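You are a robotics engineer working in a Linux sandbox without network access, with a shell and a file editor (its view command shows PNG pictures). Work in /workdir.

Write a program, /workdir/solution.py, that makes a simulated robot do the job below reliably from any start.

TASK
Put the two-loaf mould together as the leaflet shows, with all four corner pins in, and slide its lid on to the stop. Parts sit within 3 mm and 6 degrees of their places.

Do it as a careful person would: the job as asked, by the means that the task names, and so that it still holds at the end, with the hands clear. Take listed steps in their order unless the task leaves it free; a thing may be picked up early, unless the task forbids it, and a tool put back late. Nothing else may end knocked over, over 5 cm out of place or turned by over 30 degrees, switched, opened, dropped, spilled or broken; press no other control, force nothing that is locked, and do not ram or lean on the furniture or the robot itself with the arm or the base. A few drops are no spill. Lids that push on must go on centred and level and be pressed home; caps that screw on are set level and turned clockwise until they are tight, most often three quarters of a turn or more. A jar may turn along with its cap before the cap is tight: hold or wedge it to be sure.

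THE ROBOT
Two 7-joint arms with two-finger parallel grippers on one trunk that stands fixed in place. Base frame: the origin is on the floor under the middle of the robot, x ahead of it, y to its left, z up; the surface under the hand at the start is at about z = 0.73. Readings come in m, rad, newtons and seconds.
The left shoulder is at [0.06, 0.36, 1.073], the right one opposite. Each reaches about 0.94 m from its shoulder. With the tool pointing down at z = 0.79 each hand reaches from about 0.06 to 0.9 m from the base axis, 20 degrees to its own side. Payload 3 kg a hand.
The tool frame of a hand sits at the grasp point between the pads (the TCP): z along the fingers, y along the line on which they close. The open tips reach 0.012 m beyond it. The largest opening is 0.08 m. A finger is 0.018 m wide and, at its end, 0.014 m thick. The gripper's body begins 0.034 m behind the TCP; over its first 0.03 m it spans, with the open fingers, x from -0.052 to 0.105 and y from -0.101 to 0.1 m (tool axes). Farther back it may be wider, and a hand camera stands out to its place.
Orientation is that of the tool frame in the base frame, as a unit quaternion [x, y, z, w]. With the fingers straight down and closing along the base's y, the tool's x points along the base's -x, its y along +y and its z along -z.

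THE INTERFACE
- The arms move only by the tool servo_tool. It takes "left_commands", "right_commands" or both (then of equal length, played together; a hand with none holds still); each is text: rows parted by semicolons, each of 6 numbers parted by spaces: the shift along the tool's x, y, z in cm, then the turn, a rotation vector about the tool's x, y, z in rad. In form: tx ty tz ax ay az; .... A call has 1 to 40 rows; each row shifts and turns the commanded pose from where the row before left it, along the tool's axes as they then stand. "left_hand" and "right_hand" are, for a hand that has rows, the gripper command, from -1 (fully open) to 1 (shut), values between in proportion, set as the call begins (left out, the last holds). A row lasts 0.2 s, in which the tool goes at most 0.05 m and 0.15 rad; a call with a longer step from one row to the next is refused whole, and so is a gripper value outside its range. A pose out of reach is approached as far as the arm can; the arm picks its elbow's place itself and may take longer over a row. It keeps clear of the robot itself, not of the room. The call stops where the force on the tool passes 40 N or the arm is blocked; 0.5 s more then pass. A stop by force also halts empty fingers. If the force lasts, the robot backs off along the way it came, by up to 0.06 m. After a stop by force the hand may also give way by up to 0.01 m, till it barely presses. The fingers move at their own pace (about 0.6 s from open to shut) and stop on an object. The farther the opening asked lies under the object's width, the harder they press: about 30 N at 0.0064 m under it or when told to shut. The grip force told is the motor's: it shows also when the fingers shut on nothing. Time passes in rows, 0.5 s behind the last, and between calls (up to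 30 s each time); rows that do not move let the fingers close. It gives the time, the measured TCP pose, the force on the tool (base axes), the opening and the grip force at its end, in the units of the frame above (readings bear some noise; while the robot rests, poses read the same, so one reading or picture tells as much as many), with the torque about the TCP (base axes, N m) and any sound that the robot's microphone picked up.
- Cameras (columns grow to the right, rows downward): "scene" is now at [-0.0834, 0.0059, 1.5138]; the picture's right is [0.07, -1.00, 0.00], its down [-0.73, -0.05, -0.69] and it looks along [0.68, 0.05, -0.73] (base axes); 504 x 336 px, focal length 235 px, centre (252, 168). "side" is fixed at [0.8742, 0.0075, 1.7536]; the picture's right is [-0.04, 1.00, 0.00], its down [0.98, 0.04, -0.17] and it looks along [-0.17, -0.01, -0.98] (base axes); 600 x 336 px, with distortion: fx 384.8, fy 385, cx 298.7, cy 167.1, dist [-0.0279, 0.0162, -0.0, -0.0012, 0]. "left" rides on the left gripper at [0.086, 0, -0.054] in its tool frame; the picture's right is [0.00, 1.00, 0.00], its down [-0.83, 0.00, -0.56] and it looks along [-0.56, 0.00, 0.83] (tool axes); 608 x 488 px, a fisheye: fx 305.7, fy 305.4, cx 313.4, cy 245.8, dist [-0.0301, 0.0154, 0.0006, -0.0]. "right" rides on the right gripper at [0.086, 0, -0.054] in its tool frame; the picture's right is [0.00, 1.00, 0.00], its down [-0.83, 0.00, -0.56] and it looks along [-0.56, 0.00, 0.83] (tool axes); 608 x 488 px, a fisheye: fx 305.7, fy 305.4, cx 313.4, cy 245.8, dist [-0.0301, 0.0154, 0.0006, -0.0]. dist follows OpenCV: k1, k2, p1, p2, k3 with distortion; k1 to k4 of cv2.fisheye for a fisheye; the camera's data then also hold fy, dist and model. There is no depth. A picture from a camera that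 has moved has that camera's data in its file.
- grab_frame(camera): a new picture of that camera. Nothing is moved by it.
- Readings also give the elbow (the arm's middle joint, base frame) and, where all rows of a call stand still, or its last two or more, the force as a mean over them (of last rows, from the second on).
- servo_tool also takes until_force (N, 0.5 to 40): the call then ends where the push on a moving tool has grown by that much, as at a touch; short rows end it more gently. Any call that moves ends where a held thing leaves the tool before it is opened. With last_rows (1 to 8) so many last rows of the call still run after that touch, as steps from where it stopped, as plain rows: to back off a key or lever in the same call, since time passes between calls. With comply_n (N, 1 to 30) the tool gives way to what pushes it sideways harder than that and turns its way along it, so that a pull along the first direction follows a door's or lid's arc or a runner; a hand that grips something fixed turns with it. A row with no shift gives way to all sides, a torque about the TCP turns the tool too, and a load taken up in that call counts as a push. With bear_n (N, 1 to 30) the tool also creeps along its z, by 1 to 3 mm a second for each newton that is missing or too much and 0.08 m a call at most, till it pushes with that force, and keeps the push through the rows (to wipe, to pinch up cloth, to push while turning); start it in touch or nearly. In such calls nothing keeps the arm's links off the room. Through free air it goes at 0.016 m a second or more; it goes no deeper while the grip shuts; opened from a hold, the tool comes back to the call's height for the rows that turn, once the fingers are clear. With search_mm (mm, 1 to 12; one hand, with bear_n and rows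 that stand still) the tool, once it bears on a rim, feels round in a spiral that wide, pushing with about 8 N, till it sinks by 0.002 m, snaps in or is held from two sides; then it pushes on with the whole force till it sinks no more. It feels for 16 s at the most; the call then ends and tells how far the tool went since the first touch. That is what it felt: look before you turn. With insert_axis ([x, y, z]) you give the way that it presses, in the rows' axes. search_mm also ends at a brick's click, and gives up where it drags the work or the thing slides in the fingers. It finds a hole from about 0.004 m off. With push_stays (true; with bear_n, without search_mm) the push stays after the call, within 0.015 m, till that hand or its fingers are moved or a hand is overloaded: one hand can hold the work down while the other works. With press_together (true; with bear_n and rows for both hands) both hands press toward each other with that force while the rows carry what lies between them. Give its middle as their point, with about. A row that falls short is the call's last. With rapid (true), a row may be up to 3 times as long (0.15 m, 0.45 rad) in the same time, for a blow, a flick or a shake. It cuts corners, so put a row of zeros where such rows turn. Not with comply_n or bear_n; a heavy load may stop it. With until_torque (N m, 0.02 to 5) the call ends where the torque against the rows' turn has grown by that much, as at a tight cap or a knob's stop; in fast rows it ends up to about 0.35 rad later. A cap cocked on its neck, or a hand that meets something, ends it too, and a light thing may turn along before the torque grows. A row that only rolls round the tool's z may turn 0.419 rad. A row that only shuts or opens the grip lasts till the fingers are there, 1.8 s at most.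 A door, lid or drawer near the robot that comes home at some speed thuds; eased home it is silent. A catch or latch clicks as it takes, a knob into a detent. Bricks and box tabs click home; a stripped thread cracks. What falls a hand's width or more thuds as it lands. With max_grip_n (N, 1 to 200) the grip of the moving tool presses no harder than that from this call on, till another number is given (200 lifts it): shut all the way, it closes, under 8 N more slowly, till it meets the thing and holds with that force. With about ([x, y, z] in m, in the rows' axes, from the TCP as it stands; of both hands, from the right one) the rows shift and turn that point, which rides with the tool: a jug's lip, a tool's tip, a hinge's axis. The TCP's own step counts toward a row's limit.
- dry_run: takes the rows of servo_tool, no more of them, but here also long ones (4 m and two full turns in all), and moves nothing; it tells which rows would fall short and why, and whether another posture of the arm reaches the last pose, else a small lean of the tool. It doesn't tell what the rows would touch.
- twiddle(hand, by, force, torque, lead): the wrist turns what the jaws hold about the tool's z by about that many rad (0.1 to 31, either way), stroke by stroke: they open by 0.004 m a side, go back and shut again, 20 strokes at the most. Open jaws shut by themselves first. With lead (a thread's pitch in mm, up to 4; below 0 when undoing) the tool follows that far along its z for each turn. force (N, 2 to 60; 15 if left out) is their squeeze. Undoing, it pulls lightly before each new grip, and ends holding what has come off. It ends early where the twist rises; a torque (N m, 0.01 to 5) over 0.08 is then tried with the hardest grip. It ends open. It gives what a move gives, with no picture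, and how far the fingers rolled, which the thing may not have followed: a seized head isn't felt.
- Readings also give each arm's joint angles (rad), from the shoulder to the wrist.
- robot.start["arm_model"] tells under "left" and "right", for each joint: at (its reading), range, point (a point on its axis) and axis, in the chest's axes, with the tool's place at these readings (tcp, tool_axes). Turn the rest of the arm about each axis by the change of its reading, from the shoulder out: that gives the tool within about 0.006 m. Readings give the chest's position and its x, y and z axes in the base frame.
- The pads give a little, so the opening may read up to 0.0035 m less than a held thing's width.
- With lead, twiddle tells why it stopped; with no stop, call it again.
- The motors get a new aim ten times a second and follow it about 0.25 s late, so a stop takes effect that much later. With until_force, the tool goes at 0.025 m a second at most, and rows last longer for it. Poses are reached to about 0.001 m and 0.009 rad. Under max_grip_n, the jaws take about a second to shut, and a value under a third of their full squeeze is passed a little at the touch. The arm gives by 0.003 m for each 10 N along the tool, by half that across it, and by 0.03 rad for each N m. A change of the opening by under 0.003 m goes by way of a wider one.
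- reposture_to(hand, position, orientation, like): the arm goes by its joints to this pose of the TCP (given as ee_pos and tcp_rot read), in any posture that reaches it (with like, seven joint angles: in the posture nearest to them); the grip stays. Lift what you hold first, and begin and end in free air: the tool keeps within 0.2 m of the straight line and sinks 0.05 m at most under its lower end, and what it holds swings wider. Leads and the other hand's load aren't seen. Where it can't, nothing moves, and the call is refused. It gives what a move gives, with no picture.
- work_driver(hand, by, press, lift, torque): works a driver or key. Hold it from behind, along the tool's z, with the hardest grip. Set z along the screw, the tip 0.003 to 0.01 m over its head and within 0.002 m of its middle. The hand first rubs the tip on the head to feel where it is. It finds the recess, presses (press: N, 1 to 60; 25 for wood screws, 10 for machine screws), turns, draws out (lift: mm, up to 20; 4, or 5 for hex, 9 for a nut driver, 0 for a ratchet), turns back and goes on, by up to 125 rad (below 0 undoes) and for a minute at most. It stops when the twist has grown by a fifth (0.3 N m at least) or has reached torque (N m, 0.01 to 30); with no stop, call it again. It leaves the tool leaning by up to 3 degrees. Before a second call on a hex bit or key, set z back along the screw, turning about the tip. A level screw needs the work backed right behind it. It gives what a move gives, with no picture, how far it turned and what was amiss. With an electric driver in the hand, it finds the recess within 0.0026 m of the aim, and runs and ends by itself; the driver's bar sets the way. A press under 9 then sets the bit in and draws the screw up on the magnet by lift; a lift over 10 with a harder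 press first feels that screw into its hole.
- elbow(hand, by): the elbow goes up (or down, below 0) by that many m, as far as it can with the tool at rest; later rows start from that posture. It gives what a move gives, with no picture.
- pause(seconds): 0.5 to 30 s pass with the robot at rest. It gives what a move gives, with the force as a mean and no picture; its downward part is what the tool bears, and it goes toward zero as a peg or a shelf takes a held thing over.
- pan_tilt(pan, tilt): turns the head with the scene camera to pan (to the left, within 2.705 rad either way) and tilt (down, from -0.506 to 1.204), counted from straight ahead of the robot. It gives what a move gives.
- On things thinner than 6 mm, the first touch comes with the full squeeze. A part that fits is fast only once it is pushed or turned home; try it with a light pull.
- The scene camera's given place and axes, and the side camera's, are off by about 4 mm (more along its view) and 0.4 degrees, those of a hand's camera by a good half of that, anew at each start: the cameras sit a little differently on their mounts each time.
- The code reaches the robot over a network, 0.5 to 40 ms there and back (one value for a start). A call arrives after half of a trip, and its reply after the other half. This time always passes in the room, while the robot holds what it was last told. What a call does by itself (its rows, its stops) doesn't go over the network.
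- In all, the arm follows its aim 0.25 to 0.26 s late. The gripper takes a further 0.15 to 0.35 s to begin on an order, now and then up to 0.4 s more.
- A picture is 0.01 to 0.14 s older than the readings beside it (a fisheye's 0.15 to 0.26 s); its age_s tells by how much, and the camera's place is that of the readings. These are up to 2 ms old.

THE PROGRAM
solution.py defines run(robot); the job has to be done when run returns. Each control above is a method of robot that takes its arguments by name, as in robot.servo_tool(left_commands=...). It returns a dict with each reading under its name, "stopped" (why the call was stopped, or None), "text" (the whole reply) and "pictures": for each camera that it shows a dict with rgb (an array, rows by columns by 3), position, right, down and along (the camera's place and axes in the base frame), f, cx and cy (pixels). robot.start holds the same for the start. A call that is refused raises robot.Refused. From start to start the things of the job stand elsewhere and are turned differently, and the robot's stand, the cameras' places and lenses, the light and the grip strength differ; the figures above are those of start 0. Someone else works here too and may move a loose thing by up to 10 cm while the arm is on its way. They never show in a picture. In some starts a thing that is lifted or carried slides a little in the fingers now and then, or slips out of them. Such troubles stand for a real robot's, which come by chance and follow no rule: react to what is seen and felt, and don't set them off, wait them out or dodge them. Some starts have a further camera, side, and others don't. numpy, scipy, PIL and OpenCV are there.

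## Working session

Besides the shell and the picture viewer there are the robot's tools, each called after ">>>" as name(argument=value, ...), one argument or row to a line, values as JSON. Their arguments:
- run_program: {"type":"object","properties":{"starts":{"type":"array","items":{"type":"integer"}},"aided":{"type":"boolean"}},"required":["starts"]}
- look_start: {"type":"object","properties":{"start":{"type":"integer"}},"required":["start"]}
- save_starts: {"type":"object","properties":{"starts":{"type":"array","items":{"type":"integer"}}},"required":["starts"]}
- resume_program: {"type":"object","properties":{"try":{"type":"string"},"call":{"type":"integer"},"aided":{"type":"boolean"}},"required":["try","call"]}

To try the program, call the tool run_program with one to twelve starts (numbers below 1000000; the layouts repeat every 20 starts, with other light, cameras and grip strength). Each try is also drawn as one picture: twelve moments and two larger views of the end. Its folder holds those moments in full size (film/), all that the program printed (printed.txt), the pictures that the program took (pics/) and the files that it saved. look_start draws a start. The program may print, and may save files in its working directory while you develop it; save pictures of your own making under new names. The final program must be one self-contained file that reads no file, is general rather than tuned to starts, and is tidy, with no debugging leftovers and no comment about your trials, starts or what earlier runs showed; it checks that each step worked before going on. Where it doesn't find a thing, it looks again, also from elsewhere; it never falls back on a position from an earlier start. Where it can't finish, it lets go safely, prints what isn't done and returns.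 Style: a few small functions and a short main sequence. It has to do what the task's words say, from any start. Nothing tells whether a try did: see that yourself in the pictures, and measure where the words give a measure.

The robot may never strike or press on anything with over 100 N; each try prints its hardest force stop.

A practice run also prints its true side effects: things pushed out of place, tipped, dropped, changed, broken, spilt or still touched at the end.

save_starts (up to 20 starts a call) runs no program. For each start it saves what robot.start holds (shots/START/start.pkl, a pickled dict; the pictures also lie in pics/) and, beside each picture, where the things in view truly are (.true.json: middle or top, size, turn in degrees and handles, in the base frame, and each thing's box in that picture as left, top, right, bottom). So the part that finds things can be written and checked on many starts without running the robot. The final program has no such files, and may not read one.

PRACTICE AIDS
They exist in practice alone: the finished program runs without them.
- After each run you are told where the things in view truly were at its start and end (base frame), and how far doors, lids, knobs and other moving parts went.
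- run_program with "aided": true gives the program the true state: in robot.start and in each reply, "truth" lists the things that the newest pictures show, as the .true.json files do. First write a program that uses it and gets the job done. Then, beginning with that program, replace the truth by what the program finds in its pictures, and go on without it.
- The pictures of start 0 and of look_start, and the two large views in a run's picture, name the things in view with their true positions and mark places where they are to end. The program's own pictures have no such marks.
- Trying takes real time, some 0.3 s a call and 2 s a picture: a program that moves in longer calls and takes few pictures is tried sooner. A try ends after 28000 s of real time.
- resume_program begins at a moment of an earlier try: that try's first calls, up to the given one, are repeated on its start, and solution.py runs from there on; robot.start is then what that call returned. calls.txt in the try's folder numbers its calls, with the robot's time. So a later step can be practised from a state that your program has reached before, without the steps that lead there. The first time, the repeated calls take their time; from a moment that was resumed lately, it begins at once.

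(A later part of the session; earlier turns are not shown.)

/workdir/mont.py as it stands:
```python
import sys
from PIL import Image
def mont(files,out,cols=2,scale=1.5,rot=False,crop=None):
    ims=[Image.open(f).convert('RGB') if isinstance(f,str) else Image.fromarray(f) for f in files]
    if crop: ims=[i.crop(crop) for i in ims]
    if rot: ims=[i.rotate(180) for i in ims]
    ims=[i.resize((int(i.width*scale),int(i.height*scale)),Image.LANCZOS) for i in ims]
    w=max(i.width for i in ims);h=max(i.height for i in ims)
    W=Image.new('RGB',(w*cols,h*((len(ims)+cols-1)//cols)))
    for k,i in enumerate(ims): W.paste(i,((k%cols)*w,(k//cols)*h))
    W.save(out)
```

```bash
cd /workdir; cat src/f_job.py; cat hooks.py; cat dev.py
```

```text
# ---------------------------------------------------------------- the steps

TRAVEL = 900.0      # the height of the fingers at which what they carry clears everything


def hop(rig, hand, goal, **options):
    """Goes up, over and down to the goal."""
    here = rig.aim[hand]
    if np.linalg.norm((goal - here)[:2, 3]) < 12 and abs(wrap(yaw_of(goal) - yaw_of(here))) < 18:
        path = [goal]
    else:
        path = [shifted(pose, (TRAVEL - pose[2, 3]) * UP) for pose in (here, goal) if pose[2, 3] < TRAVEL] + [goal]
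    if not rig.travel(hand, *path, **options):
        raise Trouble(f'the {hand} hand was stopped on its way')


def leaning(hand, grasp, places):
    """The grasp with the smallest lean about the fingers' line at which the hand reaches it at all the places."""
    grasps = [grasp @ hand_at(0, 0, 0, 0, lean) for lean in sorted(range(-26, 27, 2), key=abs)]
    return min(grasps, key=lambda g: max(0, *(overreach(hand, place @ g) for place in places)))


def survey(bench, hand, station, guesses):
    rig = bench.rig
    hop(rig, hand, station, opening=80)
    view, mount, pads = rig.look(hand), rig.mounts[hand], Body('pads', PADS, np.eye(4), hand)
    print('pads', fit([view], [pads], [], {mount: (3, 3, 3, 0.05, 0.05, 0.05)}, (10, 7, 5, 3, 2)))
    for thing, guess in guesses.items():
        if not bench.search(view, thing, guess, 150):
            raise Trouble(f'the {thing.name} was not found')
    slack = {mount: (1, 1, 1, 0.15, 0.15, 0.15)} | {thing: ON_TABLE for thing in guesses}
    print('calibration', fit([view], [pads, *bench.group(*guesses)], bench.bodies, slack, (4, 3, 2)), untwist(mount.pose))


def locate(bench, hand, thing):
    view = bench.rig.look(hand)
    if not bench.spot(view, thing):
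        raise Trouble(f'the {thing.name} was not found')
    return view


def pick(bench, hand, part, grasp):
    rig = bench.rig
    holder = part.bearer or part
    for _ in range(4):
        hop(rig, hand, shifted(part.place() @ grasp, 60 * UP), opening=part.opening)
        before = part.place()
        view = locate(bench, hand, holder)
        if np.linalg.norm((part.place() - before)[:3, 3]) < 8:
            break
    goal = part.place() @ grasp
    if not rig.move(hand, shifted(goal, 35 * UP), goal, step=5, until_force=8):
        raise Trouble(f'the fingers met something on their way to the {part.name}')
    any(rig.grip(hand, 0, max_grip_n=100) for _ in range(3))
    if not rig.holds(hand, part.width):
        raise Trouble(f'the {part.name} was missed')
    off = untwist(inv(goal) @ rig.tool(hand)) * ((0, 0, 1, 0, 0, 0) if part.shape is PIN else (1, 0, 1, 0, 1, 0))
    part.pose, part.bearer = inv(grasp @ twist(off)), hand
    if not rig.move(hand, shifted(rig.aim[hand], 42 * UP), step=11) or not rig.holds(hand, part.width):
        raise Trouble(f'the {part.name} did not come along')


def tool_for(bench, part, way):
    return bench.base.pose @ part.seat @ way @ inv(part.pose)


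def off_seat(bench, part):
    return untwist(inv(bench.base.pose @ part.seat) @ part.place(bench.rig.tools()))


def hold_over(bench, part):
    """Brings the carried part to the start of its way into the seat."""
    rig, hand = bench.rig, part.hand
    for _ in range(3):
        goal = shifted(tool_for(bench, part, part.ways[0]), 8 * UP)
        hop(rig, hand, goal)
        view = locate(bench, hand, bench.base)
        before = part.pose
        share = bench.refine(view, part, IN_FINGERS)
        print('  held', share, untwist(part.pose @ inv(before)))
        if part.shape is SIDE:
            part.pose = before
        rig.aim[hand] = rig.tool(hand)
        if share < 0.25:
            raise Trouble(f'the {part.name} is not seen in the hand')
        if np.linalg.norm((tool_for(bench, part, part.ways[0]) - goal)[:2, 3]) < 6:
            return


def let_go(bench, hand, part):
    rig = bench.rig
    rig.grip(hand, part.opening)
    rig.move(hand, shifted(rig.tool(hand), 60 * UP), step=15)


def push_in(bench, part):
    rig, hand = bench.rig, part.hand
    rig.travel(hand, tool_for(bench, part, part.ways[0]), step=5)
    if len(part.ways) > 1 and not rig.move(hand, *[tool_for(bench, part, way) for way in part.ways], step=5, until_force=15):
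        return False
    rig.move(hand, tool_for(bench, part, frame(0, 0, -3)), step=3, until_force=22)
    for _ in range(2):
        height = off_seat(bench, part)[2]
        if not 1.5 < height < part.ways[-1][2, 3] - 5:
            break
        rig.move(hand, shifted(rig.tool(hand), -(height + 4) * UP), step=3, until_force=22)
    return off_seat(bench, part)[2] < 1.5


def install(bench, part):
    rig, base, hand = bench.rig, bench.base, part.hand
    print('==', part.name)
    pick(bench, hand, part, leaning(hand, part.grasp, [part.place(), base.pose @ part.seat]))
    for _ in range(3):
        hold_over(bench, part)
        seated = push_in(bench, part)
        miss = off_seat(bench, part)
        print('  seated', seated, miss)
        if seated:
            break
        rig.move(hand, shifted(rig.tool(hand), (part.ways[0][2, 3] + 8 - miss[2]) * UP), step=10)
    else:
        raise Trouble(f'the {part.name} did not go in')
    part.pose, part.bearer = part.seat, base
    let_go(bench, hand, part)
    view = locate(bench, hand, base)
    print('  check', bench.refine(view, part, IN_HOLDER), untwist(inv(part.seat) @ part.pose))
    part.pose = part.seat


def corners(body):
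    low, high = body.shape.boxes[0]
    return carry(body.pose, [(x, y, 0) for x in (low[0], high[0]) for y in (low[1], high[1])])


def draw_base(bench):
    rig, base, lid = bench.rig, bench.base, bench.lid
    left, right = corners(bench.rack)[:, 1].min() - 131, corners(bench.block)[:, 1].max() + 131
    y = max(min(left - 22, -30), min((left + right) / 2, right + 22))
    target, parking = frame(632, y, TABLE + 16, -90), frame(762, y, TABLE + 8, -90)
    pick(bench, 'left', lid, leaning('left', lid.grasp @ frame(yaw=180), [lid.pose, parking]))
    hop(rig, 'left', frame(660, 230, 850, -90) @ inv(lid.pose))
    hook = hand_at(0, -30, 0, 90, 15)
    for _ in range(3):
        before = base.pose
        hop(rig, 'right', shifted(base.pose @ hook, 60 * UP), opening=60)
        locate(bench, 'right', base)
        if np.linalg.norm((base.pose - before)[:3, 3]) < 8:
            break
    rig.move('right', shifted(base.pose @ hook, 24 * UP), shifted(base.pose @ hook, 8 * UP), step=4, until_force=6)
    height = rig.tool('right')[2, 3] - base.pose[2, 3]
    hook = hand_at(0, -43, height - 6, 90, 15)
    rig.move('right', base.pose @ hand_at(0, -30, height - 5, 90, 15), base.pose @ hook, step=4)
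    rig.move('right', target @ hook, step=12)
    rig.move('right', target @ hand_at(0, -41, height + 6, 90, 15), shifted(target @ hook, 70 * UP), step=25)
    base.pose = target
    locate(bench, 'right', base)
    print('base', untwist(inv(target) @ base.pose))
    hop(rig, 'right', PARKED['right'])
    hop(rig, 'left', shifted(parking @ inv(lid.pose), 12 * UP))
    rig.move('left', shifted(parking @ inv(lid.pose), -5 * UP), step=4, until_force=8)
    lid.pose, lid.bearer = parking, None
    let_go(bench, 'left', lid)


def slide_lid(bench):
    rig, base, lid, hand = bench.rig, bench.base, bench.lid, 'right'
    print('== lid')
    pick(bench, hand, lid, lid.grasp)
    hold_over(bench, lid)
    rig.travel(hand, tool_for(bench, lid, lid.ways[0]), step=5)
    rig.move(hand, tool_for(bench, lid, frame(209, 0, -3)), step=1, until_force=2.5)
    print('  touch', off_seat(bench, lid))
    z = np.clip(off_seat(bench, lid)[2] + 0.5, -1, 3)
    for x, z in ((209, z), (200, z), (185, z), (150, 0.7), (100, 0.7), (50, 0.7), (10, 0.7), (-5, 0.7)):
        if not rig.move(hand, tool_for(bench, lid, frame(x, 0, z)), step=4, until_force=10):
            break
    print('  seated', off_seat(bench, lid))
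    lid.pose, lid.bearer = lid.seat, base
    let_go(bench, hand, lid)
    view = locate(bench, hand, base)
    print('  check', bench.refine(view, lid, IN_HOLDER), untwist(inv(lid.seat) @ lid.pose))


def run(robot):
    bench = Bench(robot)
    rig = bench.rig
    survey(bench, 'right', hand_at(690, -170, 980), {bench.base: frame(800, -80, TABLE + 16, -90), bench.lid: frame(700, -80, TABLE + 8, -90), bench.block: frame(750, -280, TABLE)})
    hop(rig, 'right', PARKED['right'])
    survey(bench, 'left', hand_at(690, 140, 980), {bench.rack: frame(760, 170, TABLE)})
    draw_base(bench)
    for part in [*bench.sides, *bench.ends]:
        install(bench, part)
    hop(rig, 'left', PARKED['left'])
    for pin in bench.pins:
        install(bench, pin)
    hop(rig, 'right', PARKED['right'])
    install(bench, bench.divider)
    hop(rig, 'left', PARKED['left'])
    slide_lid(bench)
    hop(rig, 'right', PARKED['right'])




# ---- dev-only logging
import pickle as _pk, os as _os, time as _tm, traceback as _tb
_SHOTS=[];_B=[None];_N=[0];_T0=_tm.time();_TRUE={}
def _truth(t):
    if not t: return
    t=t['things'] if isinstance(t,dict) else t
    for x in t:
        p=np.array(x['centre'])*1000;L=_TRUE.setdefault(x['name'],[])
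        if not any(np.linalg.norm(p-q)<2.5 and abs(wrap(x['yaw']-y))<2 and abs(x['tilt']-tl)<2 for q,y,tl in L):
            if _N[0]>7 or L and x['name'].split()[-1] in('base','lid','holder'): print(f"      TRUE {x['name']} {p} yaw {x['yaw']} tilt {x['tilt']}")
            L.append((p,x['yaw'],x['tilt']))
def _wrap():
    mv,lk,bi,sp=Rig.move,Rig.look,Bench.__init__,Bench.spot
    def init(s,r): bi(s,r);_B[0]=s
    def move(s,h,*g,**k):
        ok=mv(s,h,*g,**k);r=s.state
        c=coordinates(h,s.tool(h));e=c-coordinates(h,g[-1] if g else s.aim[h])
        f=lambda a,n=1:' '.join(f'{v:.{n}f}' for v in a)
        snd=[l[:100] for l in r['text'].split('\n') if 'sound' in l or 'hear' in l]
        st=(r['stopped'] or '').replace('the force on the tool changed by as much as was asked','touch').split('; the commanded pose')[0][:200]
        print(f"  #{_N[0]} t{r['t']:.0f}/{_tm.time()-_T0:.0f} {h[0]} [{f(c)}] e[{f(e[:3])}|{f(e[3:])}] F[{f(s.force(h))}] T[{f(r[h+'_wrist_torque'],2)}] w{s.opening(h):.1f} g{r[h+'_grasp_force']:.0f}",st,*snd)
        return ok
    def look(s,h):
        s.settle();rb=s.robot;got={}
        class P:
            def __getattr__(_,n): return getattr(rb,n)
            def grab_frame(_,**k): got['r']=rb.grab_frame(**k);return got['r']
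        s.robot=P()
        try: v=lk(s,h)
        finally: s.robot=rb
        v.index=len(_SHOTS);v.truth=got['r'].get('truth')
        _SHOTS.append(dict(cam=h,call=_N[0],pic=got['r']['pictures'][h],truth=v.truth,mount=s.mounts[h].pose.copy(),
            world=[(b.name,b.pose,getattr(b.bearer,'name',b.bearer)) for b in _B[0].bodies],r={k:x for k,x in s.state.items() if k not in('pictures','arm_model')}))
        print(f'  shot {v.index} {h} #{_N[0]}');_truth(v.truth)
        return v
    rf=Bench.refine
    def refine(s,v,b,*a,**k):
        p=b.pose;q=rf(s,v,b,*a,**k);print(f'    refine {b.name} {q:.2f}',untwist(inv(p)@b.pose),'->',untwist(b.pose)[[0,1,5]] if b.bearer is None else '');return q
    Rig.move,Rig.look,Bench.__init__,Bench.refine=move,look,init,refine
class _Count:
    def __init__(s,r): s._r=r;s.start=r.start;s.Refused=r.Refused
    def __getattr__(s,n):
        f=getattr(s._r,n)
        def g(**k): _N[0]+=1;return f(**k)
        return g
_wrap()
_run=run
def run(robot):
    np.set_printoptions(precision=2,suppress=True,linewidth=170)
    try: _run(_Count(robot))
    except Exception:
        print('EXC',_tb.format_exc())
        for h in HANDS:
            if _B[0].rig.tool(h)[2,3]<950: _B[0].rig.look(h)
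    finally:
        _pk.dump(_SHOTS,open('shots.pkl','wb'))
        print('\n'*3+' '*2500)
import pickle,glob,sys,time
import numpy as np
np.set_printoptions(precision=2,suppress=True,linewidth=170)
for f in sorted(glob.glob('/workdir/src/*.py')): exec(compile(open(f).read(),f,'exec'))
from mont import mont
def tools_of(r):
    T={}
    for h in HANDS:
        T[h]=frame(*np.array(r[h+'_ee_pos'])*1000);T[h][:3,:3]=Rotation.from_quat(r[h+'_tcp_rot']).as_matrix()@np.diag([-1,1,-1])
    return T,{h:r[h+'_width']*1000 for h in HANDS}
def load_views(run):
    S=pickle.load(open(f'/workdir/runs/{run}/shots.pkl','rb'))
    N=frame(-85.8,0,54.2);N[:3,:3]=[[0,.8271,.5621],[1,0,0],[0,.5621,-.8271]];M={h:Body(h,None,N.copy(),h) for h in HANDS}
    return S,M,[View(s['cam'],s['pic'],M[s['cam']],*tools_of(s['r'])) if s['cam'] in HANDS else None for s in S]
def overlay(v,targets,bodies,scale=1.6,gain=1.8,mag=6):
    im=cv2.resize(np.clip(v.rgb*gain,0,255).astype('u1'),None,fx=scale,fy=scale,interpolation=cv2.INTER_CUBIC)
    for b in targets:
        e=v.edges(b,bodies)
        if not len(e):continue
        P=b.place(v.tools);u=v.project(carry(P,e[:,0]));q,n,w=v.match(P,e,2)
        for a,c,k in zip(u,q,w):
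            f=lambda p:tuple(((p+.5)*scale*16).astype(int).tolist())
            if k>0.1: cv2.line(im,f(a),f(a+(c-a)*mag),(255,0,0),1,cv2.LINE_AA,4)
            cv2.circle(im,f(a),14,(0,255,0) if k>0.1 else (255,0,255),-1,cv2.LINE_AA,4)
    return im
def desc(b): return np.r_[b.pose[:3,3],Rotation.from_matrix(b.pose[:3,:3]).as_euler('ZYX',degrees=True)]
def ortho(v,T,u,w,ur,wr,s,gain=1.5,grid=5):
    a=np.arange(ur[0],ur[1],1/s);b=np.arange(wr[1],wr[0],-1/s)
    p=a[None,:,None]*np.array(u)+b[:,None,None]*np.array(w)
    im=np.clip(v.sample(v.project(carry(T,p)))*gain,0,255).astype('u1').copy()
    for x in range(int(np.ceil(ur[0]/grid))*grid,int(ur[1]),grid):
        cv2.putText(im,str(x),(int((x-ur[0])*s),10),0,.35,(255,255,0))
        for y in range(int(np.ceil(wr[0]/grid))*grid,int(wr[1]),grid): cv2.circle(im,(int((x-ur[0])*s),int((wr[1]-y)*s)),1,(0,255,0),-1)
    for y in range(int(np.ceil(wr[0]/grid))*grid,int(wr[1]),grid): cv2.putText(im,str(y),(0,int((wr[1]-y)*s)),0,.35,(255,255,0))
    return im
class _R: 
    def __init__(s,r,p): s.start=dict(r,pictures={h:p for h in HANDS})
def bench_at(S,i):
    """the Bench as it was when shot i was taken, and that view"""
    s=S[i];b=Bench(_R(s['r'],s['pic']));by={x.name:x for x in b.bodies}
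    for n,p,br in s['world']: by[n].pose=p;by[n].bearer=by.get(br,br)
    b.rig.mounts[s['cam']].pose=s['mount'] if np.linalg.norm(s['mount'][:3,3])>50 else inv(tools_of(s['r'])[0][s['cam']])@camera_pose(s['pic'])@s['mount']
    return b,View(s['cam'],s['pic'],b.rig.mounts[s['cam']],*tools_of(s['r']))
def shots(run): return pickle.load(open(glob.glob(f'/workdir/runs/{run}*/shots.pkl')[0],'rb'))
KIND={'side':'long mould side','end':'short mould end','pin':'brass corner pin','divider':'copper divider','lid':'black sliding lid','base':'black mould base','rack':'slotted holder','holder':'pin holder'}
MID={'side':(0,5.15,30),'end':(0,-13,29.5),'pin':(0,0,-4),'divider':(0,0,34),'lid':(0,0,9),'base':(0,0,-8),'rack':(0,0,15),'holder':(0,0,22)}
def kind(b): return [w for w in b.name.split() if w in KIND][-1] if not b.name.startswith('pin ') or 'holder' in b.name else 'pin'
def true_of(s,b,tools):
    t=s['truth']
    if not t: return None
    t=t['things'] if isinstance(t,dict) else t
    k=kind(b);c=carry(b.place(tools),MID[k])
    L=[x for x in t if x['name']==KIND[k]]
    if not L: return None
    x=min(L,key=lambda x:np.linalg.norm(np.array(x['centre'])*1000-c))
    return np.array(x['centre'])*1000-c,x
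```

```bash
cd /workdir; cat p.sh; cat mkstate.py; cat exp.py; cat slips.py; ls runs; ls runs/*012* | head -60; nproc; free -g
```

```text
#!/bin/bash
# p.sh run [grep]
grep -v '^ *$' runs/$1*/printed.txt | cut -c1-210
"""mkstate.py run shot -> state.py (dev only)"""
from dev import *
S=shots(sys.argv[1]);i=int(sys.argv[2]);s=S[i]
M={}
for t in S[:i+1]: M[t['cam']]=t['mount'].tolist()
for t in S[i+1:]: M.setdefault(t['cam'],t['mount'].tolist())
W=[(n,None if p is None else p.tolist(),b) for n,p,b in s['world']]
open('state.py','w').write(f'''
_M={M!r}
_W={W!r}
def restore(robot):
    robot.start=dict(robot.start,pictures={{h:robot.grab_frame(camera=h)['pictures'][h] for h in HANDS}})
    b=Bench(robot);by={{x.name:x for x in b.bodies}}
    for n,p,br in _W: by[n].pose=None if p is None else np.array(p);by[n].bearer=by.get(br,br)
    for h in _M: b.rig.mounts[h].pose=np.array(_M[h])
    return b
''')
print('call',s['call'])

def run(robot):
    b=restore(robot);rig=b.rig;h='left';part=b.sides[0];base=b.base
    part.pose=inv(frame(0,2.5,54.3))
    def at(*a): return base.pose@part.seat@frame(*a)@inv(part.pose)
    def miss(): return untwist(inv(base.pose@part.seat)@part.place(rig.tools()))
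    def reref():
        rig.grip(h,24);rig.move(h,at(0,0,0));rig.grip(h,0)
        part.pose=inv(rig.tool(h))@base.pose@part.seat;part.pose[1,3]=-2.5;part.pose[:3,:3]=np.eye(3)
        rig.aim[h]=rig.tool(h)
    def trial(kind,*off):
        x,y,yaw=off
        rig.move(h,at(0,0,16),step=8)
        v=rig.look(h);b.refine(v,base)
        rig.travel(h,at(x,y,14,yaw));rig.travel(h,at(x,y,13,yaw))
        m0=miss()
        if kind=='plain': rig.move(h,at(x,y,-5,yaw),step=4)
        if kind=='comply': rig.move(h,at(x,y,-4,yaw),step=2,comply_n=1)
        if kind=='bear': rig.move(h,rest=10,bear_n=10)
        if kind=='bearc': rig.move(h,rest=10,bear_n=10,comply_n=1)
        if kind=='search': rig.move(h,rest=3,bear_n=12,search_mm=4);print(rig.state['text'][:400])
        m=miss()
        print('RESULT',kind,off,m0,m)
        if m[2]>2:
            rig.aim[h]=rig.tool(h);rig.grip(h,14);rig.move(h,rest=2)
        reref()
    for off in [(2,0,0),(0,1.5,0),(-3,1,1)]:
        for kind in ('plain','comply','bear','bearc','search'):
            try: trial(kind,*off)
            except robot.Refused as e: print('REFUSED',kind,e)
from dev import *
for d in sorted(glob.glob(f'runs/{sys.argv[1]}*')):
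    run=d[5:];S=shots(run+'/..'+'/'+run) if 0 else pickle.load(open(d+'/shots.pkl','rb'));out=[];seen=set()
    for i,s in enumerate(S):
        b,v=bench_at(S,i)
        for p in b.parts:
            if p.bearer==s['cam'] and p.name not in seen:
                seen.add(p.name);r=true_of(s,p,v.tools)
                if r: out.append(f"{p.name}@{i}: {r[0]@v.tools[s['cam']][:3,:3]} t{r[1]['tilt']}")
    print(run,*out,sep='\n   ')
002_start0
003_start0
004_start0
005_start0
006_start0
007_start0
008_start0
009_start0
010_start0
010_start3
010_start4
011_start3
012_start0
012_start1
012_start2
012_start3
012_start4
012_start5
runs/012_start0:
calls.txt
film
film.png
pics
printed.txt
shots.pkl
solution.py

runs/012_start1:
calls.txt
film
film.png
pics
printed.txt
shots.pkl
solution.py

runs/012_start2:
calls.txt
film
film.png
pics
printed.txt
shots.pkl
solution.py

runs/012_start3:
calls.txt
film
film.png
pics
printed.txt
shots.pkl
solution.py

runs/012_start4:
calls.txt
film
film.png
pics
printed.txt
shots.pkl
solution.py

runs/012_start5:
calls.txt
film
film.png
pics
printed.txt
shots.pkl
solution.py
2
               total        used        free      shared  buff/cache   available
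Mem:               3           0           3           0           0           3
Swap:              0           0           0
```

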